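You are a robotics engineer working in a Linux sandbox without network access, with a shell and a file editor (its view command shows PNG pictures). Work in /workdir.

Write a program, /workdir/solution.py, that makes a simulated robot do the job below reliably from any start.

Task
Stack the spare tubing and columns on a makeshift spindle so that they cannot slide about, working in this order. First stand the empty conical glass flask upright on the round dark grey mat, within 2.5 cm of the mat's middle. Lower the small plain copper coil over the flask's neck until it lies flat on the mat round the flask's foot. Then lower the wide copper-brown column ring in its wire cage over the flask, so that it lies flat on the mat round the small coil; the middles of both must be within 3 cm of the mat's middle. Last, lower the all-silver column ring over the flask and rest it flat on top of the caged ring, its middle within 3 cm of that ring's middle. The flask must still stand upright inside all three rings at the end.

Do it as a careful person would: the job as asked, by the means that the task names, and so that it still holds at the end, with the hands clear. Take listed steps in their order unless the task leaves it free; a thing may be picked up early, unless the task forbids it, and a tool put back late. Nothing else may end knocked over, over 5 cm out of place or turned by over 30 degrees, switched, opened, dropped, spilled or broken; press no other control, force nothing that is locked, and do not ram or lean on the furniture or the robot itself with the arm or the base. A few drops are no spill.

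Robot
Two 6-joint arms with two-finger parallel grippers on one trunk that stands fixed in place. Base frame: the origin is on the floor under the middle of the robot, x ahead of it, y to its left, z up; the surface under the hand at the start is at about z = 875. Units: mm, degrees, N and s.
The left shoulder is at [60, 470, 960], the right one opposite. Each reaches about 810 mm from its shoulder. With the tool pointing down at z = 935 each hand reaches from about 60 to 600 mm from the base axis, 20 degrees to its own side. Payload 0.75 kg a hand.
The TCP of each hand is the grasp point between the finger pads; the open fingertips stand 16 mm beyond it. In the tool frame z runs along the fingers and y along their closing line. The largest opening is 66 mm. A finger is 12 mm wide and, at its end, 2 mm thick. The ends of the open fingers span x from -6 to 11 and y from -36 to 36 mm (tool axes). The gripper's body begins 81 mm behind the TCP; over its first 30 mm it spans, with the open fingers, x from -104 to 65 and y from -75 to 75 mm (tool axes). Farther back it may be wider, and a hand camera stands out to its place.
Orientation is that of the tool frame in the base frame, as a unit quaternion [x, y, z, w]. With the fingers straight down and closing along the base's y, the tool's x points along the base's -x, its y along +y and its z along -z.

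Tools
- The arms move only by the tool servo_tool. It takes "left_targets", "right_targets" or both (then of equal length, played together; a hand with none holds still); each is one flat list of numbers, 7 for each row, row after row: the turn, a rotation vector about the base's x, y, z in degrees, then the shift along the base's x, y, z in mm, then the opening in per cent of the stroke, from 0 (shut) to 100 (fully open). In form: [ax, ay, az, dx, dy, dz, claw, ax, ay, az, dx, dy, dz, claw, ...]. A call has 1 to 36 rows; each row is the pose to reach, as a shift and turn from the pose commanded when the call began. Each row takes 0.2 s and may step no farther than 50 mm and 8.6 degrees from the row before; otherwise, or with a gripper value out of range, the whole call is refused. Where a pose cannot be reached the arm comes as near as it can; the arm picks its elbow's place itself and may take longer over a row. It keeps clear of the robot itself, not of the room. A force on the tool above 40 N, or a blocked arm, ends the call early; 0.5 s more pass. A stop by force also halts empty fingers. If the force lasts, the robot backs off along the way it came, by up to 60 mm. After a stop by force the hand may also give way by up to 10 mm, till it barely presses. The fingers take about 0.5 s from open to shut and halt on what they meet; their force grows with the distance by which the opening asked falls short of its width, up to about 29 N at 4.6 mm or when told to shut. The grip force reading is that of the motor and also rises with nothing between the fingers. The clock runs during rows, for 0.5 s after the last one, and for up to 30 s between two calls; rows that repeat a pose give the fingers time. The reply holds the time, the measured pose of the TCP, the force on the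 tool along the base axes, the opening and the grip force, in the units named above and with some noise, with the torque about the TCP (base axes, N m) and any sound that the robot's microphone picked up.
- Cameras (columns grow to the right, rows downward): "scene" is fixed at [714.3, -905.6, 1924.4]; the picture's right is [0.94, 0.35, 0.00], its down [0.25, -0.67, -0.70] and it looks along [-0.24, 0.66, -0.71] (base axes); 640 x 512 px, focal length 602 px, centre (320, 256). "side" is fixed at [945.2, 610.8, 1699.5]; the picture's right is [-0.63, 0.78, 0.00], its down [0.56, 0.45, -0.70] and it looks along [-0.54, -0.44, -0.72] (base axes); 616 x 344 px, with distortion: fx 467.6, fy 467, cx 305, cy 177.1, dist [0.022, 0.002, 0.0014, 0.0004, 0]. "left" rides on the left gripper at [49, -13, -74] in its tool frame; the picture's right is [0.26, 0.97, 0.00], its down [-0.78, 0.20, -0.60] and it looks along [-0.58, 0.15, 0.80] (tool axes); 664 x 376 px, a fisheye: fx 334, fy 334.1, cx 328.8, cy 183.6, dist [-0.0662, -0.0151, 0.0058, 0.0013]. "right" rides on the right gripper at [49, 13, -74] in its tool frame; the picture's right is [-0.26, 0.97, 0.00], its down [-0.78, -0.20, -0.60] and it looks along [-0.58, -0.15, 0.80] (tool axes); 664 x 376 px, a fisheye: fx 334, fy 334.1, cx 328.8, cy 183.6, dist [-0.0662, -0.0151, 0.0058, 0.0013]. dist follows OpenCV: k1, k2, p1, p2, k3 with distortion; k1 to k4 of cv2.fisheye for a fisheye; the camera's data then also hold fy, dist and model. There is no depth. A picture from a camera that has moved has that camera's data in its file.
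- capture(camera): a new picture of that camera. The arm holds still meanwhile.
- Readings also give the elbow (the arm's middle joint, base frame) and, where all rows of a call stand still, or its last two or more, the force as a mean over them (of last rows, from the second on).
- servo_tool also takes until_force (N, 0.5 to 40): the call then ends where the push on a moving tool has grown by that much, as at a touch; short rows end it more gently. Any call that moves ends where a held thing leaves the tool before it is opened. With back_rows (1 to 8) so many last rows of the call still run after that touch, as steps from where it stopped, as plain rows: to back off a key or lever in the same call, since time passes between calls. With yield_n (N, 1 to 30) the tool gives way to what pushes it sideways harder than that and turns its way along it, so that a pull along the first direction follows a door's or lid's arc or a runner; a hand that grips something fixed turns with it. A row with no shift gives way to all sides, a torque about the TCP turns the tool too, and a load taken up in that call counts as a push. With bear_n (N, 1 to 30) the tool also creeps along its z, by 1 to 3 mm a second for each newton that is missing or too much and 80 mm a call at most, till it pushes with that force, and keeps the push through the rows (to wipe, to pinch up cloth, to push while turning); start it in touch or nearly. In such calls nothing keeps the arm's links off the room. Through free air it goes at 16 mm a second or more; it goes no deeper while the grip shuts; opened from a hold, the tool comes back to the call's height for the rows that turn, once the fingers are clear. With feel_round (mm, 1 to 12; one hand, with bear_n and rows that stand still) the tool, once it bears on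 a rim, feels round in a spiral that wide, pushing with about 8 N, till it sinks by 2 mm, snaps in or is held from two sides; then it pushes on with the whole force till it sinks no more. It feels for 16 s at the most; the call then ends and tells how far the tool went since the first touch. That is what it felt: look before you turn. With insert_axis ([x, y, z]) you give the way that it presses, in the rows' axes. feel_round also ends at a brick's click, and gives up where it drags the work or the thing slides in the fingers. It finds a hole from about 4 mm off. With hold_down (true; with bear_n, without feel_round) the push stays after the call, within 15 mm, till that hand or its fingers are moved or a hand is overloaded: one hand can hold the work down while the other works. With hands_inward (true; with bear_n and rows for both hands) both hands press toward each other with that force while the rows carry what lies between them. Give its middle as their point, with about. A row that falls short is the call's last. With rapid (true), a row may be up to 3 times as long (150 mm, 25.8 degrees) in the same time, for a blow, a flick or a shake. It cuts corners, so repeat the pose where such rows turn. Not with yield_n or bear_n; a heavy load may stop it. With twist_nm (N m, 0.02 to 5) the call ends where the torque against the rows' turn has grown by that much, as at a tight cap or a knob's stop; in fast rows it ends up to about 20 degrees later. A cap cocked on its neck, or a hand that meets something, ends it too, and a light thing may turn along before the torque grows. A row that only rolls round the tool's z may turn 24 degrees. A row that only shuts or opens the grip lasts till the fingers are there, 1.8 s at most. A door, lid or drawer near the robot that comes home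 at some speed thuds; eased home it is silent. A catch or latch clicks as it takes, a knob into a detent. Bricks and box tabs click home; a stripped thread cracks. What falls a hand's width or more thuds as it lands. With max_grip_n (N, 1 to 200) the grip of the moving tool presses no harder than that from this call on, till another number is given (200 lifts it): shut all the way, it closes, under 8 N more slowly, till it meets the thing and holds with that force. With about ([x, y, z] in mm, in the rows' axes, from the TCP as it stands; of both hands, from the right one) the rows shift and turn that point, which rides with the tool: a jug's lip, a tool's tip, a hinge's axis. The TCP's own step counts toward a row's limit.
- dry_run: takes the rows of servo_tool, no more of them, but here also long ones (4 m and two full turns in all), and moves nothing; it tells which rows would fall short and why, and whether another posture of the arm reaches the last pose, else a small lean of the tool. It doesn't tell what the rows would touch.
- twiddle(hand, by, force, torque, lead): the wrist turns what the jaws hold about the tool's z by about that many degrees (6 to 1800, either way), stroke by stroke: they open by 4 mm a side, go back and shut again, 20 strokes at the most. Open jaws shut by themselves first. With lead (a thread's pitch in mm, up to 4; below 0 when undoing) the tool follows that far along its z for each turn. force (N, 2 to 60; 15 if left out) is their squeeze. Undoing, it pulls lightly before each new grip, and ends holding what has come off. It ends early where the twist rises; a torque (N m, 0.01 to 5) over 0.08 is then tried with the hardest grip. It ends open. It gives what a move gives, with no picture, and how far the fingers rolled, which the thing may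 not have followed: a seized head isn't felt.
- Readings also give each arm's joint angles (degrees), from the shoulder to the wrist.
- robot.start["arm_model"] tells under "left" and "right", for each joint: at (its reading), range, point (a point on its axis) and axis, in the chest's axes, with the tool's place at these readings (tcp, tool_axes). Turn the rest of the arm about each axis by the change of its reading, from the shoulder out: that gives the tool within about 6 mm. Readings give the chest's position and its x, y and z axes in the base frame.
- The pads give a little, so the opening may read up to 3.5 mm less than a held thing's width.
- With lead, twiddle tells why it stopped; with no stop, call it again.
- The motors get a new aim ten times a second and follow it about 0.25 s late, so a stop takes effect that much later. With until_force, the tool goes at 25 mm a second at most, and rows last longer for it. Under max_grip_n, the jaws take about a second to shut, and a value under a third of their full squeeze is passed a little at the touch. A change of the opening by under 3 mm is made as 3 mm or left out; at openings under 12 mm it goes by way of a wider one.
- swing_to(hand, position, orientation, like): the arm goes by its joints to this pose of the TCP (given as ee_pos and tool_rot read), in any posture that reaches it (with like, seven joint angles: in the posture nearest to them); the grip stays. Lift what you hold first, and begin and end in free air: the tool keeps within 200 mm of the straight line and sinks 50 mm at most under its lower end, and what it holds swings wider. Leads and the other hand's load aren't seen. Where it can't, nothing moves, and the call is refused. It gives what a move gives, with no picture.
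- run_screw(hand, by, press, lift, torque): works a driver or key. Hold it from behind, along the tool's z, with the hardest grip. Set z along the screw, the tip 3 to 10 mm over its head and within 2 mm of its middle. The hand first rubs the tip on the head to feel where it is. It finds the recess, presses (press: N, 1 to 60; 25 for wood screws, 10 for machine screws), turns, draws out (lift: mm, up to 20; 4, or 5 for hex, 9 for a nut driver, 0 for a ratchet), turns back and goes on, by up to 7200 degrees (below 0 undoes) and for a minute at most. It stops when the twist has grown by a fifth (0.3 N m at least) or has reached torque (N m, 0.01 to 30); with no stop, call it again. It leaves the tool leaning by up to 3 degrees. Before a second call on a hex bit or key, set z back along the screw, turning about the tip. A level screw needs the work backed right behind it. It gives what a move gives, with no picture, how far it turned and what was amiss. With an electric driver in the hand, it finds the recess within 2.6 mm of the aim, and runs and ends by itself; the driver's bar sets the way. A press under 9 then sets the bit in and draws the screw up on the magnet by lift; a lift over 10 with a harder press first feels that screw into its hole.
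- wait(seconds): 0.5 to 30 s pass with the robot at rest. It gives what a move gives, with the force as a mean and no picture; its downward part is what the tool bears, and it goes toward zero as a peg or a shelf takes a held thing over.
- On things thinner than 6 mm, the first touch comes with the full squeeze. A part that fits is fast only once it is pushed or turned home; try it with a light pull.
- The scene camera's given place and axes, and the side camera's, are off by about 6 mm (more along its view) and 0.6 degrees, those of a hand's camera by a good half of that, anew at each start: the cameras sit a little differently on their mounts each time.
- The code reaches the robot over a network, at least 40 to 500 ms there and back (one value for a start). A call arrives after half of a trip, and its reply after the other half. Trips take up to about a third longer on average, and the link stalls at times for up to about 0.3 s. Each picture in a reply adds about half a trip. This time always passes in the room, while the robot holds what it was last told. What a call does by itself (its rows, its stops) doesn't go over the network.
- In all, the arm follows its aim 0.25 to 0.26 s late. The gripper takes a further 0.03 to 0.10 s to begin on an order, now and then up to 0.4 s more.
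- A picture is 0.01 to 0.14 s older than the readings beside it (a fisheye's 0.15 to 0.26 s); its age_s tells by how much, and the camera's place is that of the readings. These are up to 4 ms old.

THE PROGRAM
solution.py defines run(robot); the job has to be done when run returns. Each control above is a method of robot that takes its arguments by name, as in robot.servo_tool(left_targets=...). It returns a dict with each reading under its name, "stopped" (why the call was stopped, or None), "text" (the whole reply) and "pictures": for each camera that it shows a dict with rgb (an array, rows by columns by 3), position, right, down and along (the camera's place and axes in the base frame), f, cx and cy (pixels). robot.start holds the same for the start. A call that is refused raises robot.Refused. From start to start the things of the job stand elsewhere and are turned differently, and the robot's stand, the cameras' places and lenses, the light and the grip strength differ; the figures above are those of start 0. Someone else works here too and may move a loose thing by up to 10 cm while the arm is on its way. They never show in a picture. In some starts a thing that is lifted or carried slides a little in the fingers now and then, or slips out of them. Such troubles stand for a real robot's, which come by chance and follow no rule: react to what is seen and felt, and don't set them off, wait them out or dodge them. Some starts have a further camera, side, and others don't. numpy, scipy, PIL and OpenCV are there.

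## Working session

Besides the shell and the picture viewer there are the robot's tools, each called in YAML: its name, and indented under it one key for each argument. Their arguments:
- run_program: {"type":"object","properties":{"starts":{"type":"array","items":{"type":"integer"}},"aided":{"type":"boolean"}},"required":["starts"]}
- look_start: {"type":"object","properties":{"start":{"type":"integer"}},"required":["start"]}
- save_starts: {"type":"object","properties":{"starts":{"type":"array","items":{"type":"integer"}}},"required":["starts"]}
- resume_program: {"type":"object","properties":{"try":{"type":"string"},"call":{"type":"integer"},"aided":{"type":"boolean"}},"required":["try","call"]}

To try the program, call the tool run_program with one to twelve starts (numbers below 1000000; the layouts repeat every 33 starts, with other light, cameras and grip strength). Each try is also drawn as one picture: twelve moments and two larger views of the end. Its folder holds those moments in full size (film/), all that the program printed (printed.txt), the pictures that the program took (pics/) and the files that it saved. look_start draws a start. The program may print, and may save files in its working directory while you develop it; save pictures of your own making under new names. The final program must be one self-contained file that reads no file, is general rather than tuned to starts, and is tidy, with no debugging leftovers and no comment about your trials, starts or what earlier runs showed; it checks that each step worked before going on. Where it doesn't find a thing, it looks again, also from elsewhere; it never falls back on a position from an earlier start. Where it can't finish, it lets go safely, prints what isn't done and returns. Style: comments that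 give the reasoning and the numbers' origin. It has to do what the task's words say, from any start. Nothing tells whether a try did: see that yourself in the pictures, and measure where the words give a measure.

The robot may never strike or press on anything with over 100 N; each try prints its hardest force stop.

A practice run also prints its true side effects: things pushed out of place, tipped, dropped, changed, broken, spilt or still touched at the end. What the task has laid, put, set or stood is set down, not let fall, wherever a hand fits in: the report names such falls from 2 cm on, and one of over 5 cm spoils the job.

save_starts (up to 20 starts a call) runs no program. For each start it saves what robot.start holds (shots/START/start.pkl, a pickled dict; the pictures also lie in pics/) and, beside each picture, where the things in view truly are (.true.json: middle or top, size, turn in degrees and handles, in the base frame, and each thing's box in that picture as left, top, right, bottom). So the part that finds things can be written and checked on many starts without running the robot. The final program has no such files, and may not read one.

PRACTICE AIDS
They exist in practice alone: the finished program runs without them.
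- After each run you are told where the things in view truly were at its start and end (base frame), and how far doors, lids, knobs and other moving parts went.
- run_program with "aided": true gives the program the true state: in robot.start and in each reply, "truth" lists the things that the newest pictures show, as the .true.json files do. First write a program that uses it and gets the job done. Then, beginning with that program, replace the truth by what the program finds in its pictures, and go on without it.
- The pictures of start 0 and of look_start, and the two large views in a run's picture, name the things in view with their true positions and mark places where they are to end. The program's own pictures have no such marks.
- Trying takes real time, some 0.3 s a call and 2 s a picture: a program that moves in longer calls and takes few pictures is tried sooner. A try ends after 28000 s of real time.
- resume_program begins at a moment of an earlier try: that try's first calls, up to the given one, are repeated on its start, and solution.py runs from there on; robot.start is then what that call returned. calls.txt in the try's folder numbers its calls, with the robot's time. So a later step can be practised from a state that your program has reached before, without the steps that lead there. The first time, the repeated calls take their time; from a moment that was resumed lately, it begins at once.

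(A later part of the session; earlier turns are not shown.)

run_program:
  starts: [234,235,236,237,238,239,240,241,242,243,244]
  aided: false

```text
start 234: the program ran to its end; ended at 228 s after 156 calls; force stops 0; side effects: none; picture: runs/036_start234/film.png
truly, at the start (base frame, mm): conical flask middle [469.0, 241.0, 928.0], turned 159.0 degrees; mouse mat middle [424.0, -54.0, 876.0], turned 10.0 degrees; tubing coil middle [325.0, 191.0, 883.0], turned -70.0 degrees; capillary column middle [452.0, 480.0, 892.0], turned 85.0 degrees; packed column middle [445.0, -302.0, 892.0], turned -2.0 degrees; crimping ram middle [630.0, -360.0, 1028.0], slid to -0.0 (shut 0.0, open 45.0); sample reader scan key middle [593.0, -618.0, 898.0], slid to -0.0 (shut 0.0, open 2.0); crimping press lever middle [633.0, -405.0, 1242.0], turned to -0.0 degrees (shut 0.0, open 65.0); centrifuge tube middle [594.0, 258.0, 938.0], turned -90.0 degrees; centrifuge tube middle [594.0, 362.0, 938.0], turned -90.0 degrees; sample reader middle [665.0, -580.0, 950.0], turned -90.0 degrees; bench cloth middle [377.0, -782.0, 876.0], its own corners [[266.0, -668.0, 876.0], [261.0, -885.0, 877.0], [481.0, -892.0, 876.0], [486.0, -674.0, 877.0]], 100% lying open; autosampler vial middle [568.0, 135.0, 896.0], turned -90.0 degrees; used vial pot middle [550.0, -770.0, 930.0], turned -90.0 degrees; vial upper drawer middle [440.0, -265.0, 734.0], slid to 0.0 (shut 0.0, open 360.0); crimp cap middle [580.0, -160.0, 958.0], turned -90.0 degrees
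truly, at the end (base frame, mm): conical flask middle [423.0, -53.0, 931.0], turned 80.0 degrees; mouse mat middle [424.0, -54.0, 876.0], turned 10.0 degrees; tubing coil middle [421.0, -53.0, 886.0], turned -127.0 degrees; capillary column middle [418.0, -55.0, 895.0], turned -16.0 degrees; packed column middle [417.0, -54.0, 929.0], turned 41.0 degrees; crimping ram middle [630.0, -360.0, 1028.0], slid to -0.0 (shut 0.0, open 45.0); centrifuge tube middle [594.0, 362.0, 938.0], turned -90.0 degrees; crimping press lever middle [633.0, -405.0, 1242.0], turned to -0.0 degrees (shut 0.0, open 65.0); vortex mixer speed dial middle [595.0, 558.0, 911.0], turned to 0.0 degrees (shut 0.0, open 240.0); sample reader scan key middle [593.0, -618.0, 898.0], slid to -0.0 (shut 0.0, open 2.0); marker pen middle [555.0, 660.0, 884.0], turned -86.0 degrees; centrifuge tube middle [646.0, 362.0, 938.0], turned -90.0 degrees; centrifuge tube middle [594.0, 258.0, 938.0], turned -90.0 degrees; bench cloth middle [377.0, -782.0, 876.0], its own corners [[266.0, -668.0, 876.0], [261.0, -885.0, 877.0], [481.0, -892.0, 876.0], [486.0, -674.0, 877.0]], 100% lying open; sample prep upper drawer middle [440.0, 510.0, 734.0], slid to 0.0 (shut 0.0, open 360.0); tube rack middle [620.0, 310.0, 905.0], turned -90.0 degrees
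truly, parts that move: crimping ram slides from 0 (shut) to 45 (open) mm: -0 at the start, -0 to -0 on the way, -0 at the end; sample reader scan key slides from 0 (shut) to 2 (open) mm: -0 at the start, -0 to -0 on the way, -0 at the end; crimping press lever turns from 0 (shut) to 65 (open) degrees: -0 at the start, -0 to -0 on the way, -0 at the end; vial upper drawer slides from 0 (shut) to 360 (open) mm: 0 at the start, 0 to 0 on the way, 0 at the end; vortex mixer speed dial turns from 0 (shut) to 240 (open) degrees: 0 at the start, 0 to 0 on the way, 0 at the end; sample prep upper drawer slides from 0 (shut) to 360 (open) mm: 0 at the start, 0 to 0 on the way, 0 at the end; vortex mixer cup slides from 0 (shut) to 3 (open) mm: -0 at the start, -0 to -0 on the way, -0 at the end; block heater power switch turns from 0 (shut) to 20 (open) degrees: -0 at the start, -0 to -0 on the way, -0 at the end
Setback: the left arm was stopped: stopped in row 5 (left hand): the held thing left the tool; the commanded pose is now the measured one
The stack stands.

start 235: the program ran to its end; ended at 298 s after 178 calls; force stops 0; side effects: none; picture: runs/036_start235/film.png
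truly, at the start (base frame, mm): conical flask middle [522.0, 127.0, 928.0], turned 116.0 degrees; mouse mat middle [427.0, -125.0, 876.0], turned -176.0 degrees; tubing coil middle [373.0, 106.0, 883.0], turned 49.0 degrees; capillary column middle [398.0, 343.0, 892.0], turned 116.0 degrees; packed column middle [440.0, -452.0, 892.0], turned -119.0 degrees; centrifuge tube middle [644.0, 262.0, 938.0], turned -90.0 degrees; centrifuge tube middle [644.0, 158.0, 938.0], turned -90.0 degrees; tube rack middle [670.0, 210.0, 905.0], turned -90.0 degrees; centrifuge tube middle [696.0, 262.0, 938.0], turned -90.0 degrees; autosampler vial middle [618.0, 35.0, 896.0], turned -90.0 degrees; centrifuge tube middle [696.0, 158.0, 938.0], turned -90.0 degrees; crimp cap middle [630.0, -180.0, 958.0], turned -90.0 degrees; autosampler vial middle [618.0, -75.0, 896.0], turned -90.0 degrees; autosampler vial middle [618.0, -9.0, 896.0], turned -90.0 degrees; crimp cap middle [630.0, -220.0, 958.0], turned -90.0 degrees; autosampler vial middle [662.0, 35.0, 896.0], turned -90.0 degrees
truly, at the end (base frame, mm): conical flask middle [425.0, -128.0, 931.0], turned 86.0 degrees; mouse mat middle [427.0, -128.0, 876.0], turned -177.0 degrees; tubing coil middle [420.0, -126.0, 886.0], turned 32.0 degrees; capillary column middle [417.0, -125.0, 895.0], turned 66.0 degrees; packed column middle [422.0, -124.0, 929.0], turned -55.0 degrees; crimping ram middle [680.0, -460.0, 1028.0], slid to -0.0 (shut 0.0, open 45.0); marker pen middle [605.0, 560.0, 884.0], turned -86.0 degrees; vortex mixer speed dial middle [645.0, 458.0, 911.0], turned to 0.0 degrees (shut 0.0, open 240.0); crimping press lever middle [683.0, -505.0, 1242.0], turned to -0.0 degrees (shut 0.0, open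 65.0); block heater power switch middle [624.0, 620.0, 919.0], turned to -0.0 degrees (shut 0.0, open 20.0); crimp cap middle [630.0, -260.0, 958.0], turned -90.0 degrees; block heater heat dial middle [614.0, 668.0, 917.0], turned to 0.0 degrees (shut 0.0, open 270.0); headspace vial middle [630.0, -260.0, 918.0], turned -90.0 degrees; centrifuge tube middle [644.0, 262.0, 938.0], turned -90.0 degrees; vial upper drawer middle [490.0, -365.0, 734.0], slid to 0.0 (shut 0.0, open 360.0); crimp cap middle [630.0, -220.0, 958.0], turned -90.0 degrees
truly, parts that move: crimping ram slides from 0 (shut) to 45 (open) mm: -0 at the start, -0 to -0 on the way, -0 at the end; crimping press lever turns from 0 (shut) to 65 (open) degrees: -0 at the start, -0 to -0 on the way, -0 at the end; vortex mixer speed dial turns from 0 (shut) to 240 (open) degrees: 0 at the start, 0 to 0 on the way, 0 at the end; block heater power switch turns from 0 (shut) to 20 (open) degrees: -0 at the start, -0 to -0 on the way, -0 at the end; block heater heat dial turns from 0 (shut) to 270 (open) degrees: 0 at the start, 0 to 0 on the way, 0 at the end; sample prep upper drawer slides from 0 (shut) to 360 (open) mm: 0 at the start, 0 to 0 on the way, 0 at the end; vial upper drawer slides from 0 (shut) to 360 (open) mm: 0 at the start, 0 to 0 on the way, 0 at the end; sample prep lower drawer slides from 0 (shut) to 360 (open) mm: 0 at the start, 0 to 0 on the way, 0 at the end
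Setback: the right arm was stopped: stopped in row 7 (right hand): the held thing left the tool; the commanded pose is now the measured one
The stack stands.

start 236: the program ran to its end; ended at 294 s after 186 calls; force stops 0; side effects: none; picture: runs/036_start236/film.png
truly, at the start (base frame, mm): conical flask middle [458.0, 83.0, 928.0], turned 92.0 degrees; mouse mat middle [426.0, -145.0, 876.0], turned -89.0 degrees; tubing coil middle [315.0, 165.0, 883.0], turned -77.0 degrees; capillary column middle [446.0, 406.0, 892.0], turned 176.0 degrees; packed column middle [436.0, -402.0, 892.0], turned -153.0 degrees; centrifuge tube middle [594.0, 208.0, 938.0], turned -90.0 degrees; crimp cap middle [580.0, -130.0, 958.0], turned -90.0 degrees; crimp cap middle [580.0, -170.0, 958.0], turned -90.0 degrees; autosampler vial middle [568.0, 85.0, 896.0], turned -90.0 degrees; headspace vial middle [580.0, -130.0, 918.0], turned -90.0 degrees; crimp cap middle [580.0, -210.0, 958.0], turned -90.0 degrees; autosampler vial middle [568.0, -25.0, 896.0], turned -90.0 degrees; headspace vial middle [580.0, -170.0, 918.0], turned -90.0 degrees; centrifuge tube middle [594.0, 312.0, 938.0], turned -90.0 degrees; autosampler vial middle [568.0, 41.0, 896.0], turned -90.0 degrees; headspace vial middle [580.0, -210.0, 918.0], turned -90.0 degrees
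truly, at the end (base frame, mm): conical flask middle [429.0, -145.0, 931.0], turned 86.0 degrees; mouse mat middle [426.0, -145.0, 876.0], turned -89.0 degrees; tubing coil middle [427.0, -148.0, 886.0], turned -102.0 degrees; capillary column middle [426.0, -148.0, 895.0], turned 121.0 degrees; packed column middle [430.0, -148.0, 929.0], turned -121.0 degrees; crimping ram middle [630.0, -410.0, 1028.0], slid to -0.0 (shut 0.0, open 45.0); crimping press lever middle [633.0, -455.0, 1242.0], turned to -0.0 degrees (shut 0.0, open 65.0); vortex mixer speed dial middle [595.0, 508.0, 911.0], turned to 0.0 degrees (shut 0.0, open 240.0); marker pen middle [555.0, 610.0, 884.0], turned -86.0 degrees; centrifuge tube middle [594.0, 312.0, 938.0], turned -90.0 degrees; block heater power switch middle [574.0, 670.0, 919.0], turned to -0.0 degrees (shut 0.0, open 20.0); sample reader scan key middle [593.0, -668.0, 898.0], slid to -0.0 (shut 0.0, open 2.0); block heater heat dial middle [564.0, 718.0, 917.0], turned to 0.0 degrees (shut 0.0, open 270.0); crimp cap middle [580.0, -210.0, 958.0], turned -90.0 degrees; centrifuge tube middle [646.0, 312.0, 938.0], turned -90.0 degrees; vortex mixer cup middle [700.0, 480.0, 973.0], slid to -0.0 (shut 0.0, open 3.0)
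truly, parts that move: crimping ram slides from 0 (shut) to 45 (open) mm: -0 at the start, -0 to -0 on the way, -0 at the end; crimping press lever turns from 0 (shut) to 65 (open) degrees: -0 at the start, -0 to -0 on the way, -0 at the end; vortex mixer speed dial turns from 0 (shut) to 240 (open) degrees: 0 at the start, 0 to 0 on the way, 0 at the end; block heater power switch turns from 0 (shut) to 20 (open) degrees: -0 at the start, -0 to -0 on the way, -0 at the end; sample prep upper drawer slides from 0 (shut) to 360 (open) mm: 0 at the start, 0 to 0 on the way, 0 at the end; block heater heat dial turns from 0 (shut) to 270 (open) degrees: 0 at the start, 0 to 0 on the way, 0 at the end; sample reader scan key slides from 0 (shut) to 2 (open) mm: -0 at the start, -0 to -0 on the way, -0 at the end; vortex mixer cup slides from 0 (shut) to 3 (open) mm: -0 at the start, -0 to -0 on the way, -0 at the end
The stack stands.

start 237: the program ran to its end; ended at 202 s after 130 calls; force stops 0; side effects: none; picture: runs/036_start237/film.png
truly, at the start (base frame, mm): conical flask middle [478.0, 221.0, 928.0], turned 111.0 degrees; mouse mat middle [404.0, -15.0, 876.0], turned -80.0 degrees; tubing coil middle [346.0, 197.0, 883.0], turned 48.0 degrees; capillary column middle [419.0, 396.0, 892.0], turned 21.0 degrees; packed column middle [367.0, -404.0, 892.0], turned -4.0 degrees; centrifuge tube middle [594.0, 312.0, 938.0], turned -90.0 degrees; centrifuge tube middle [594.0, 208.0, 938.0], turned -90.0 degrees; centrifuge tube middle [646.0, 312.0, 938.0], turned -90.0 degrees; vortex mixer speed dial middle [595.0, 508.0, 911.0], turned to 0.0 degrees (shut 0.0, open 240.0); tube rack middle [620.0, 260.0, 905.0], turned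 -90.0 degrees; centrifuge tube middle [646.0, 208.0, 938.0], turned -90.0 degrees; crimp cap middle [580.0, -130.0, 958.0], turned -90.0 degrees; vortex mixer cup middle [700.0, 480.0, 973.0], slid to -0.0 (shut 0.0, open 3.0); autosampler vial middle [568.0, -25.0, 896.0], turned -90.0 degrees; crimp cap middle [580.0, -170.0, 958.0], turned -90.0 degrees; marker pen middle [555.0, 610.0, 884.0], turned -86.0 degrees
truly, at the end (base frame, mm): conical flask middle [408.0, -14.0, 931.0], turned 45.0 degrees; mouse mat middle [404.0, -16.0, 876.0], turned -81.0 degrees; tubing coil middle [407.0, -11.0, 886.0], turned -3.0 degrees; capillary column middle [407.0, -8.0, 895.0], turned -84.0 degrees; packed column middle [408.0, -6.0, 929.0], turned 107.0 degrees; crimping ram middle [630.0, -410.0, 1028.0], slid to -0.0 (shut 0.0, open 45.0); crimping press lever middle [633.0, -455.0, 1242.0], turned to -0.0 degrees (shut 0.0, open 65.0); vortex mixer speed dial middle [595.0, 508.0, 911.0], turned to 0.0 degrees (shut 0.0, open 240.0); marker pen middle [555.0, 610.0, 884.0], turned -86.0 degrees; centrifuge tube middle [594.0, 312.0, 938.0], turned -90.0 degrees; crimp cap middle [580.0, -210.0, 958.0], turned -90.0 degrees; block heater heat dial middle [564.0, 718.0, 917.0], turned to 0.0 degrees (shut 0.0, open 270.0); sample reader scan key middle [593.0, -668.0, 898.0], slid to -0.0 (shut 0.0, open 2.0); centrifuge tube middle [646.0, 312.0, 938.0], turned -90.0 degrees; vortex mixer cup middle [700.0, 480.0, 973.0], slid to -0.0 (shut 0.0, open 3.0); headspace vial middle [580.0, -210.0, 918.0], turned -90.0 degrees
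truly, parts that move: vortex mixer speed dial turns from 0 (shut) to 240 (open) degrees: 0 at the start, 0 to 0 on the way, 0 at the end; vortex mixer cup slides from 0 (shut) to 3 (open) mm: -0 at the start, -0 to -0 on the way, -0 at the end; crimping ram slides from 0 (shut) to 45 (open) mm: -0 at the start, -0 to -0 on the way, -0 at the end; crimping press lever turns from 0 (shut) to 65 (open) degrees: -0 at the start, -0 to -0 on the way, -0 at the end; sample prep upper drawer slides from 0 (shut) to 360 (open) mm: 0 at the start, 0 to 0 on the way, 0 at the end; block heater heat dial turns from 0 (shut) to 270 (open) degrees: 0 at the start, 0 to 0 on the way, 0 at the end; sample reader scan key slides from 0 (shut) to 2 (open) mm: -0 at the start, -0 to -0 on the way, -0 at the end; block heater power switch turns from 0 (shut) to 20 (open) degrees: -0 at the start, -0 to -0 on the way, -0 at the end
The stack stands.

start 238: the program ran to its end; ended at 176 s after 123 calls; force stops 0; side effects: none; picture: runs/036_start238/film.png
truly, at the start (base frame, mm): conical flask middle [500.0, 188.0, 928.0], turned 140.0 degrees; mouse mat middle [433.0, -40.0, 876.0], turned -90.0 degrees; tubing coil middle [356.0, 127.0, 883.0], turned 98.0 degrees; capillary column middle [433.0, 355.0, 892.0], turned 178.0 degrees; packed column middle [341.0, -326.0, 892.0], turned -33.0 degrees; centrifuge tube middle [594.0, 208.0, 938.0], turned -90.0 degrees; centrifuge tube middle [594.0, 312.0, 938.0], turned -90.0 degrees; autosampler vial middle [568.0, 85.0, 896.0], turned -90.0 degrees; centrifuge tube middle [646.0, 208.0, 938.0], turned -90.0 degrees; tube rack middle [620.0, 260.0, 905.0], turned -90.0 degrees; autosampler vial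 middle [568.0, 41.0, 896.0], turned -90.0 degrees; centrifuge tube middle [646.0, 312.0, 938.0], turned -90.0 degrees; autosampler vial middle [568.0, -25.0, 896.0], turned -90.0 degrees; autosampler vial middle [612.0, 85.0, 896.0], turned -90.0 degrees; crimp cap middle [580.0, -130.0, 958.0], turned -90.0 degrees; crimp cap middle [580.0, -170.0, 958.0], turned -90.0 degrees
truly, at the end (base frame, mm): conical flask middle [433.0, -41.0, 931.0], turned 100.0 degrees; mouse mat middle [433.0, -40.0, 876.0], turned -90.0 degrees; tubing coil middle [430.0, -36.0, 886.0], turned 94.0 degrees; capillary column middle [430.0, -37.0, 895.0], turned 92.0 degrees; packed column middle [431.0, -39.0, 929.0], turned 62.0 degrees; crimping ram middle [630.0, -410.0, 1028.0], slid to -0.0 (shut 0.0, open 45.0); crimping press lever middle [633.0, -455.0, 1242.0], turned to -0.0 degrees (shut 0.0, open 65.0); vortex mixer speed dial middle [595.0, 508.0, 911.0], turned to 0.0 degrees (shut 0.0, open 240.0); marker pen middle [555.0, 610.0, 884.0], turned -86.0 degrees; centrifuge tube middle [594.0, 312.0, 938.0], turned -90.0 degrees; block heater power switch middle [574.0, 670.0, 919.0], turned to -0.0 degrees (shut 0.0, open 20.0); crimp cap middle [580.0, -210.0, 958.0], turned -90.0 degrees; sample reader scan key middle [593.0, -668.0, 898.0], slid to -0.0 (shut 0.0, open 2.0); block heater heat dial middle [564.0, 718.0, 917.0], turned to 0.0 degrees (shut 0.0, open 270.0); sample prep upper drawer middle [440.0, 460.0, 734.0], slid to 0.0 (shut 0.0, open 360.0); centrifuge tube middle [646.0, 312.0, 938.0], turned -90.0 degrees
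truly, parts that move: crimping ram slides from 0 (shut) to 45 (open) mm: -0 at the start, -0 to -0 on the way, -0 at the end; crimping press lever turns from 0 (shut) to 65 (open) degrees: -0 at the start, -0 to -0 on the way, -0 at the end; vortex mixer speed dial turns from 0 (shut) to 240 (open) degrees: 0 at the start, 0 to 0 on the way, 0 at the end; block heater power switch turns from 0 (shut) to 20 (open) degrees: -0 at the start, -0 to -0 on the way, -0 at the end; sample prep upper drawer slides from 0 (shut) to 360 (open) mm: 0 at the start, 0 to 0 on the way, 0 at the end; block heater heat dial turns from 0 (shut) to 270 (open) degrees: 0 at the start, 0 to 0 on the way, 0 at the end; vortex mixer cup slides from 0 (shut) to 3 (open) mm: -0 at the start, -0 to -0 on the way, -0 at the end; sample prep lower drawer slides from 0 (shut) to 360 (open) mm: 0 at the start, 0 to 0 on the way, 0 at the end
The stack stands.

start 239: the program ran to its end; ended at 222 s after 131 calls; force stops 0; side effects: none; picture: runs/036_start239/film.png
truly, at the start (base frame, mm): conical flask middle [558.0, 200.0, 928.0], turned 151.0 degrees; mouse mat middle [413.0, -63.0, 876.0], turned 0.0 degrees; tubing coil middle [421.0, 111.0, 883.0], turned -96.0 degrees; capillary column middle [447.0, 421.0, 892.0], turned -160.0 degrees; packed column middle [508.0, -397.0, 892.0], turned -29.0 degrees; block heater heat dial middle [614.0, 718.0, 917.0], turned to 0.0 degrees (shut 0.0, open 270.0); crimp cap middle [630.0, -130.0, 958.0], turned -90.0 degrees; crimp cap middle [630.0, -170.0, 958.0], turned -90.0 degrees; block heater power switch middle [624.0, 670.0, 919.0], turned to -0.0 degrees (shut 0.0, open 20.0); autosampler vial middle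 [618.0, -25.0, 896.0], turned -90.0 degrees; headspace vial middle [630.0, -130.0, 918.0], turned -90.0 degrees; crimp cap middle [630.0, -210.0, 958.0], turned -90.0 degrees; headspace vial middle [630.0, -170.0, 918.0], turned -90.0 degrees; autosampler vial middle [618.0, 41.0, 896.0], turned -90.0 degrees; marker pen middle [605.0, 610.0, 884.0], turned -86.0 degrees; headspace vial middle [630.0, -210.0, 918.0], turned -90.0 degrees
truly, at the end (base frame, mm): conical flask middle [409.0, -64.0, 931.0], turned 111.0 degrees; mouse mat middle [413.0, -63.0, 876.0], turned 0.0 degrees; tubing coil middle [406.0, -62.0, 886.0], turned -95.0 degrees; capillary column middle [405.0, -62.0, 895.0], turned 93.0 degrees; packed column middle [408.0, -59.0, 929.0], turned 43.0 degrees; crimping ram middle [680.0, -410.0, 1028.0], slid to -0.0 (shut 0.0, open 45.0); crimping press lever middle [683.0, -455.0, 1242.0], turned to -0.0 degrees (shut 0.0, open 65.0); vortex mixer speed dial middle [645.0, 508.0, 911.0], turned to 0.0 degrees (shut 0.0, open 240.0); marker pen middle [605.0, 610.0, 884.0], turned -86.0 degrees; centrifuge tube middle [644.0, 312.0, 938.0], turned -90.0 degrees; sample prep upper drawer middle [490.0, 460.0, 734.0], slid to 0.0 (shut 0.0, open 360.0); crimp cap middle [630.0, -210.0, 958.0], turned -90.0 degrees; sample reader scan key middle [643.0, -668.0, 898.0], slid to -0.0 (shut 0.0, open 2.0); block heater heat dial middle [614.0, 718.0, 917.0], turned to 0.0 degrees (shut 0.0, open 270.0); vial upper drawer middle [490.0, -315.0, 734.0], slid to 0.0 (shut 0.0, open 360.0); headspace vial middle [630.0, -210.0, 918.0], turned -90.0 degrees
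truly, parts that move: block heater heat dial turns from 0 (shut) to 270 (open) degrees: 0 at the start, 0 to 0 on the way, 0 at the end; block heater power switch turns from 0 (shut) to 20 (open) degrees: -0 at the start, -0 to -0 on the way, -0 at the end; crimping ram slides from 0 (shut) to 45 (open) mm: -0 at the start, -0 to -0 on the way, -0 at the end; crimping press lever turns from 0 (shut) to 65 (open) degrees: -0 at the start, -0 to -0 on the way, -0 at the end; sample reader scan key slides from 0 (shut) to 2 (open) mm: -0 at the start, -0 to -0 on the way, -0 at the end; vial upper drawer slides from 0 (shut) to 360 (open) mm: 0 at the start, 0 to 0 on the way, 0 at the end; vortex mixer speed dial turns from 0 (shut) to 240 (open) degrees: 0 at the start, 0 to 0 on the way, 0 at the end; sample prep upper drawer slides from 0 (shut) to 360 (open) mm: 0 at the start, 0 to 0 on the way, 0 at the end
The stack stands.

start 240: the program ran to its end; ended at 218 s after 127 calls; force stops 0; side effects: none; picture: runs/036_start240/film.png
truly, at the start (base frame, mm): conical flask middle [496.0, 194.0, 928.0], turned 126.0 degrees; mouse mat middle [350.0, -75.0, 876.0], turned 176.0 degrees; tubing coil middle [369.0, 173.0, 883.0], turned -21.0 degrees; capillary column middle [380.0, 368.0, 892.0], turned -166.0 degrees; packed column middle [455.0, -449.0, 892.0], turned 21.0 degrees; centrifuge tube middle [594.0, 262.0, 938.0], turned -90.0 degrees; centrifuge tube middle [594.0, 158.0, 938.0], turned -90.0 degrees; tube rack middle [620.0, 210.0, 905.0], turned -90.0 degrees; centrifuge tube middle [646.0, 262.0, 938.0], turned -90.0 degrees; centrifuge tube middle [646.0, 158.0, 938.0], turned -90.0 degrees; autosampler vial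 middle [568.0, -75.0, 896.0], turned -90.0 degrees; autosampler vial middle [568.0, 35.0, 896.0], turned -90.0 degrees; autosampler vial middle [568.0, -9.0, 896.0], turned -90.0 degrees; crimp cap middle [580.0, -180.0, 958.0], turned -90.0 degrees; headspace vial middle [580.0, -180.0, 918.0], turned -90.0 degrees; vial rack middle [590.0, -20.0, 885.0], turned -90.0 degrees
truly, at the end (base frame, mm): conical flask middle [351.0, -76.0, 931.0], turned 74.0 degrees; mouse mat middle [350.0, -76.0, 876.0], turned 176.0 degrees; tubing coil middle [350.0, -76.0, 886.0], turned -65.0 degrees; capillary column middle [347.0, -75.0, 895.0], turned 87.0 degrees; packed column middle [351.0, -73.0, 929.0], turned 68.0 degrees; crimping ram middle [630.0, -460.0, 1028.0], slid to -0.0 (shut 0.0, open 45.0); crimping press lever middle [633.0, -505.0, 1242.0], turned to -0.0 degrees (shut 0.0, open 65.0); marker pen middle [555.0, 560.0, 884.0], turned -86.0 degrees; vortex mixer speed dial middle [595.0, 458.0, 911.0], turned to 0.0 degrees (shut 0.0, open 240.0); block heater power switch middle [574.0, 620.0, 919.0], turned to -0.0 degrees (shut 0.0, open 20.0); block heater heat dial middle [564.0, 668.0, 917.0], turned to 0.0 degrees (shut 0.0, open 270.0); crimp cap middle [580.0, -260.0, 958.0], turned -90.0 degrees; centrifuge tube middle [594.0, 262.0, 938.0], turned -90.0 degrees; headspace vial middle [580.0, -260.0, 918.0], turned -90.0 degrees; crimp cap middle [580.0, -220.0, 958.0], turned -90.0 degrees; sample prep upper drawer middle [440.0, 410.0, 734.0], slid to 0.0 (shut 0.0, open 360.0)
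truly, parts that move: crimping ram slides from 0 (shut) to 45 (open) mm: -0 at the start, -0 to -0 on the way, -0 at the end; crimping press lever turns from 0 (shut) to 65 (open) degrees: -0 at the start, -0 to -0 on the way, -0 at the end; vortex mixer speed dial turns from 0 (shut) to 240 (open) degrees: 0 at the start, 0 to 0 on the way, 0 at the end; block heater heat dial turns from 0 (shut) to 270 (open) degrees: 0 at the start, 0 to 0 on the way, 0 at the end; sample prep upper drawer slides from 0 (shut) to 360 (open) mm: 0 at the start, 0 to 0 on the way, 0 at the end; vortex mixer cup slides from 0 (shut) to 3 (open) mm: -0 at the start, -0 to -0 on the way, -0 at the end; block heater power switch turns from 0 (shut) to 20 (open) degrees: -0 at the start, -0 to -0 on the way, -0 at the end; sample prep lower drawer slides from 0 (shut) to 360 (open) mm: 0 at the start, 0 to 0 on the way, 0 at the end
The stack stands.

start 241: the program ran to its end; ended at 200 s after 130 calls; force stops 0; side effects: none; picture: runs/036_start241/film.png
truly, at the start (base frame, mm): conical flask middle [477.0, 200.0, 928.0], turned 37.0 degrees; mouse mat middle [390.0, 0.0, 876.0], turned -90.0 degrees; tubing coil middle [324.0, 180.0, 883.0], turned 105.0 degrees; capillary column middle [368.0, 470.0, 892.0], turned -2.0 degrees; packed column middle [416.0, -242.0, 892.0], turned -11.0 degrees; crimping ram middle [630.0, -360.0, 1028.0], slid to -0.0 (shut 0.0, open 45.0); sample reader scan key middle [593.0, -618.0, 898.0], slid to -0.0 (shut 0.0, open 2.0); crimping press lever middle [633.0, -405.0, 1242.0], turned to -0.0 degrees (shut 0.0, open 65.0); sample reader middle [665.0, -580.0, 950.0], turned -90.0 degrees; bench cloth middle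 [377.0, -782.0, 876.0], its own corners [[266.0, -668.0, 876.0], [261.0, -885.0, 877.0], [481.0, -892.0, 876.0], [486.0, -674.0, 877.0]], 100% lying open; used vial pot middle [550.0, -770.0, 930.0], turned -90.0 degrees; centrifuge tube middle [594.0, 258.0, 938.0], turned -90.0 degrees; centrifuge tube middle [594.0, 362.0, 938.0], turned -90.0 degrees; vial upper drawer middle [440.0, -265.0, 734.0], slid to 0.0 (shut 0.0, open 360.0); crimp cap middle [580.0, -160.0, 958.0], turned -90.0 degrees; headspace vial middle [580.0, -160.0, 918.0], turned -90.0 degrees
truly, at the end (base frame, mm): conical flask middle [391.0, -2.0, 931.0], turned -14.0 degrees; mouse mat middle [391.0, -3.0, 876.0], turned -90.0 degrees; tubing coil middle [389.0, 1.0, 886.0], turned 55.0 degrees; capillary column middle [387.0, 1.0, 895.0], turned -129.0 degrees; packed column middle [388.0, 3.0, 929.0], turned 44.0 degrees; crimping ram middle [630.0, -360.0, 1028.0], slid to -0.0 (shut 0.0, open 45.0); centrifuge tube middle [594.0, 362.0, 938.0], turned -90.0 degrees; crimping press lever middle [633.0, -405.0, 1242.0], turned to -0.0 degrees (shut 0.0, open 65.0); vortex mixer speed dial middle [595.0, 558.0, 911.0], turned to 0.0 degrees (shut 0.0, open 240.0); sample reader scan key middle [593.0, -618.0, 898.0], slid to -0.0 (shut 0.0, open 2.0); marker pen middle [555.0, 660.0, 884.0], turned -86.0 degrees; centrifuge tube middle [646.0, 362.0, 938.0], turned -90.0 degrees; centrifuge tube middle [594.0, 258.0, 938.0], turned -90.0 degrees; bench cloth middle [377.0, -782.0, 876.0], its own corners [[266.0, -668.0, 876.0], [261.0, -885.0, 877.0], [481.0, -892.0, 876.0], [486.0, -674.0, 877.0]], 100% lying open; tube rack middle [620.0, 310.0, 905.0], turned -90.0 degrees; vortex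 mixer cup middle [700.0, 530.0, 973.0], slid to -0.0 (shut 0.0, open 3.0)
truly, parts that move: crimping ram slides from 0 (shut) to 45 (open) mm: -0 at the start, -0 to -0 on the way, -0 at the end; sample reader scan key slides from 0 (shut) to 2 (open) mm: -0 at the start, -0 to -0 on the way, -0 at the end; crimping press lever turns from 0 (shut) to 65 (open) degrees: -0 at the start, -0 to -0 on the way, -0 at the end; vial upper drawer slides from 0 (shut) to 360 (open) mm: 0 at the start, 0 to 0 on the way, 0 at the end; vortex mixer speed dial turns from 0 (shut) to 240 (open) degrees: 0 at the start, 0 to 0 on the way, 0 at the end; sample prep upper drawer slides from 0 (shut) to 360 (open) mm: 0 at the start, 0 to 0 on the way, 0 at the end; block heater power switch turns from 0 (shut) to 20 (open) degrees: -0 at the start, -0 to -0 on the way, -0 at the end; vortex mixer cup slides from 0 (shut) to 3 (open) mm: -0 at the start, -0 to -0 on the way, -0 at the end
The stack stands.

start 242: the program ran to its end; ended at 218 s after 149 calls; force stops 0; side effects: none; picture: runs/036_start242/film.png
truly, at the start (base frame, mm): conical flask middle [503.0, 224.0, 928.0], turned -108.0 degrees; mouse mat middle [390.0, 0.0, 876.0], turned -90.0 degrees; tubing coil middle [297.0, 240.0, 883.0], turned 176.0 degrees; capillary column middle [327.0, 418.0, 892.0], turned 5.0 degrees; packed column middle [391.0, -222.0, 892.0], turned -119.0 degrees; crimping ram middle [630.0, -360.0, 1028.0], slid to -0.0 (shut 0.0, open 45.0); sample reader scan key middle [593.0, -618.0, 898.0], slid to -0.0 (shut 0.0, open 2.0); crimping press lever middle [633.0, -405.0, 1242.0], turned to -0.0 degrees (shut 0.0, open 65.0); sample reader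 middle [665.0, -580.0, 950.0], turned -90.0 degrees; bench cloth middle [377.0, -782.0, 876.0], its own corners [[266.0, -668.0, 876.0], [261.0, -885.0, 877.0], [481.0, -892.0, 876.0], [486.0, -674.0, 877.0]], 100% lying open; used vial pot middle [550.0, -770.0, 930.0], turned -90.0 degrees; vial upper drawer middle [440.0, -265.0, 734.0], slid to 0.0 (shut 0.0, open 360.0); crimp cap middle [580.0, -160.0, 958.0], turned -90.0 degrees; centrifuge tube middle [594.0, 258.0, 938.0], turned -90.0 degrees; headspace vial middle [580.0, -160.0, 918.0], turned -90.0 degrees; centrifuge tube middle [594.0, 362.0, 938.0], turned -90.0 degrees
truly, at the end (base frame, mm): conical flask middle [390.0, 0.0, 931.0], turned -153.0 degrees; mouse mat middle [389.0, 2.0, 876.0], turned -89.0 degrees; tubing coil middle [387.0, 0.0, 886.0], turned 92.0 degrees; capillary column middle [389.0, 1.0, 895.0], turned -128.0 degrees; packed column middle [389.0, 0.0, 929.0], turned -64.0 degrees; crimping ram middle [630.0, -360.0, 1028.0], slid to -0.0 (shut 0.0, open 45.0); centrifuge tube middle [594.0, 362.0, 938.0], turned -90.0 degrees; crimping press lever middle [633.0, -405.0, 1242.0], turned to -0.0 degrees (shut 0.0, open 65.0); vortex mixer speed dial middle [595.0, 558.0, 911.0], turned to 0.0 degrees (shut 0.0, open 240.0); marker pen middle [555.0, 660.0, 884.0], turned -86.0 degrees; sample reader scan key middle [593.0, -618.0, 898.0], slid to -0.0 (shut 0.0, open 2.0); centrifuge tube middle [646.0, 362.0, 938.0], turned -90.0 degrees; centrifuge tube middle [594.0, 258.0, 938.0], turned -90.0 degrees; bench cloth middle [377.0, -782.0, 876.0], its own corners [[266.0, -668.0, 876.0], [261.0, -885.0, 877.0], [481.0, -892.0, 876.0], [486.0, -674.0, 877.0]], 100% lying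 open; block heater power switch middle [574.0, 720.0, 919.0], turned to -0.0 degrees (shut 0.0, open 20.0); tube rack middle [620.0, 310.0, 905.0], turned -90.0 degrees
truly, parts that move: crimping ram slides from 0 (shut) to 45 (open) mm: -0 at the start, -0 to -0 on the way, -0 at the end; sample reader scan key slides from 0 (shut) to 2 (open) mm: -0 at the start, -0 to -0 on the way, -0 at the end; crimping press lever turns from 0 (shut) to 65 (open) degrees: -0 at the start, -0 to -0 on the way, -0 at the end; vial upper drawer slides from 0 (shut) to 360 (open) mm: 0 at the start, 0 to 0 on the way, 0 at the end; vortex mixer speed dial turns from 0 (shut) to 240 (open) degrees: 0 at the start, 0 to 0 on the way, 0 at the end; sample prep upper drawer slides from 0 (shut) to 360 (open) mm: 0 at the start, 0 to 0 on the way, 0 at the end; block heater power switch turns from 0 (shut) to 20 (open) degrees: -0 at the start, -0 to -0 on the way, -0 at the end
Setback: the left arm was stopped: stopped in row 8 (left hand): the held thing left the tool; the commanded pose is now the measured one
The stack stands.

start 243: the program ran to its end; ended at 213 s after 132 calls; force stops 0; side effects: none; picture: runs/036_start243/film.png
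truly, at the start (base frame, mm): conical flask middle [557.0, 267.0, 928.0], turned -14.0 degrees; mouse mat middle [428.0, -6.0, 876.0], turned -85.0 degrees; tubing coil middle [415.0, 201.0, 883.0], turned 161.0 degrees; capillary column middle [415.0, 475.0, 892.0], turned -179.0 degrees; packed column middle [434.0, -329.0, 892.0], turned 94.0 degrees; centrifuge tube middle [644.0, 258.0, 938.0], turned -90.0 degrees; centrifuge tube middle [644.0, 362.0, 938.0], turned -90.0 degrees; autosampler vial middle [618.0, 135.0, 896.0], turned -90.0 degrees; tube rack middle [670.0, 310.0, 905.0], turned -90.0 degrees; centrifuge tube middle [696.0, 258.0, 938.0], turned -90.0 degrees; centrifuge tube middle [696.0, 362.0, 938.0], turned -90.0 degrees; crimp cap middle [630.0, -80.0, 958.0], turned -90.0 degrees; autosampler vial middle [618.0, 91.0, 896.0], turned -90.0 degrees; crimp cap middle [630.0, -120.0, 958.0], turned -90.0 degrees; autosampler vial middle [618.0, 25.0, 896.0], turned -90.0 degrees; autosampler vial middle [662.0, 135.0, 896.0], turned -90.0 degrees
truly, at the end (base frame, mm): conical flask middle [430.0, -9.0, 931.0], turned -58.0 degrees; mouse mat middle [428.0, -6.0, 876.0], turned -85.0 degrees; tubing coil middle [425.0, -5.0, 886.0], turned 136.0 degrees; capillary column middle [423.0, -7.0, 895.0], turned 61.0 degrees; packed column middle [426.0, -5.0, 929.0], turned 178.0 degrees; crimping ram middle [680.0, -360.0, 1028.0], slid to -0.0 (shut 0.0, open 45.0); centrifuge tube middle [644.0, 362.0, 938.0], turned -90.0 degrees; crimping press lever middle [683.0, -405.0, 1242.0], turned to -0.0 degrees (shut 0.0, open 65.0); vortex mixer speed dial middle [645.0, 558.0, 911.0], turned to 0.0 degrees (shut 0.0, open 240.0);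 bench cloth middle [427.0, -782.0, 876.0], its own corners [[316.0, -668.0, 876.0], [311.0, -885.0, 877.0], [531.0, -892.0, 876.0], [536.0, -674.0, 877.0]], 100% lying open; marker pen middle [605.0, 660.0, 884.0], turned -86.0 degrees; sample reader scan key middle [643.0, -618.0, 898.0], slid to -0.0 (shut 0.0, open 2.0); centrifuge tube middle [644.0, 258.0, 938.0], turned -90.0 degrees; centrifuge tube middle [696.0, 362.0, 938.0], turned -90.0 degrees; tube rack middle [670.0, 310.0, 905.0], turned -90.0 degrees
truly, parts that move: crimping ram slides from 0 (shut) to 45 (open) mm: -0 at the start, -0 to -0 on the way, -0 at the end; crimping press lever turns from 0 (shut) to 65 (open) degrees: -0 at the start, -0 to -0 on the way, -0 at the end; vortex mixer speed dial turns from 0 (shut) to 240 (open) degrees: 0 at the start, 0 to 0 on the way, 0 at the end; sample prep upper drawer slides from 0 (shut) to 360 (open) mm: 0 at the start, 0 to 0 on the way, 0 at the end; block heater power switch turns from 0 (shut) to 20 (open) degrees: -0 at the start, -0 to -0 on the way, -0 at the end; sample prep lower drawer slides from 0 (shut) to 360 (open) mm: 0 at the start, 0 to 0 on the way, 0 at the end; sample reader scan key slides from 0 (shut) to 2 (open) mm: -0 at the start, -0 to -0 on the way, -0 at the end; vial upper drawer slides from 0 (shut) to 360 (open) mm: 0 at the start, 0 to 0 on the way, 0 at the end
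The stack stands.

start 244: the program ran to its end; ended at 191 s after 122 calls; force stops 0; side effects: none; picture: runs/036_start244/film.png
truly, at the start (base frame, mm): conical flask middle [502.0, 184.0, 928.0], turned 44.0 degrees; mouse mat middle [350.0, -42.0, 876.0], turned -80.0 degrees; tubing coil middle [337.0, 176.0, 883.0], turned 15.0 degrees; capillary column middle [343.0, 407.0, 892.0], turned 64.0 degrees; packed column middle [405.0, -381.0, 892.0], turned 41.0 degrees; crimp cap middle [580.0, -130.0, 958.0], turned -90.0 degrees; autosampler vial middle [568.0, -25.0, 896.0], turned -90.0 degrees; autosampler vial middle [568.0, 41.0, 896.0], turned -90.0 degrees; crimp cap middle [580.0, -170.0, 958.0], turned -90.0 degrees; headspace vial middle [580.0, -130.0, 918.0], turned -90.0 degrees; autosampler vial middle [568.0, 85.0, 896.0], turned -90.0 degrees; headspace vial middle [580.0, -170.0, 918.0], turned -90.0 degrees; vial rack middle [590.0, 30.0, 885.0], turned -90.0 degrees; crimp cap middle [580.0, -210.0, 958.0], turned -90.0 degrees; autosampler vial middle [612.0, -25.0, 896.0], turned -90.0 degrees; headspace vial middle [580.0, -210.0, 918.0], turned -90.0 degrees
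truly, at the end (base frame, mm): conical flask middle [355.0, -49.0, 931.0], turned 20.0 degrees; mouse mat middle [350.0, -42.0, 876.0], turned -80.0 degrees; tubing coil middle [351.0, -41.0, 886.0], turned -37.0 degrees; capillary column middle [350.0, -43.0, 895.0], turned -53.0 degrees; packed column middle [356.0, -40.0, 929.0], turned 118.0 degrees; crimping ram middle [630.0, -410.0, 1028.0], slid to -0.0 (shut 0.0, open 45.0); crimping press lever middle [633.0, -455.0, 1242.0], turned to -0.0 degrees (shut 0.0, open 65.0); vortex mixer speed dial middle [595.0, 508.0, 911.0], turned to 0.0 degrees (shut 0.0, open 240.0); marker pen middle [555.0, 610.0, 884.0], turned -86.0 degrees; centrifuge tube middle [594.0, 312.0, 938.0], turned -90.0 degrees; crimp cap middle [580.0, -210.0, 958.0], turned -90.0 degrees; sample reader scan key middle [593.0, -668.0, 898.0], slid to -0.0 (shut 0.0, open 2.0); centrifuge tube middle [646.0, 312.0, 938.0], turned -90.0 degrees; block heater heat dial middle [564.0, 718.0, 917.0], turned to 0.0 degrees (shut 0.0, open 270.0); vortex mixer cup middle [700.0, 480.0, 973.0], slid to -0.0 (shut 0.0, open 3.0); headspace vial middle [580.0, -210.0, 918.0], turned -90.0 degrees
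truly, parts that move: crimping ram slides from 0 (shut) to 45 (open) mm: -0 at the start, -0 to -0 on the way, -0 at the end; crimping press lever turns from 0 (shut) to 65 (open) degrees: -0 at the start, -0 to -0 on the way, -0 at the end; vial upper drawer slides from 0 (shut) to 360 (open) mm: 0 at the start, 0 to 0 on the way, 0 at the end; vortex mixer speed dial turns from 0 (shut) to 240 (open) degrees: 0 at the start, 0 to 0 on the way, 0 at the end; sample prep upper drawer slides from 0 (shut) to 360 (open) mm: 0 at the start, 0 to 0 on the way, 0 at the end; vortex mixer cup slides from 0 (shut) to 3 (open) mm: -0 at the start, -0 to -0 on the way, -0 at the end; sample reader scan key slides from 0 (shut) to 2 (open) mm: -0 at the start, -0 to -0 on the way, -0 at the end; sample prep lower drawer slides from 0 (shut) to 360 (open) mm: 0 at the start, 0 to 0 on the way, 0 at the end
The stack stands.
```

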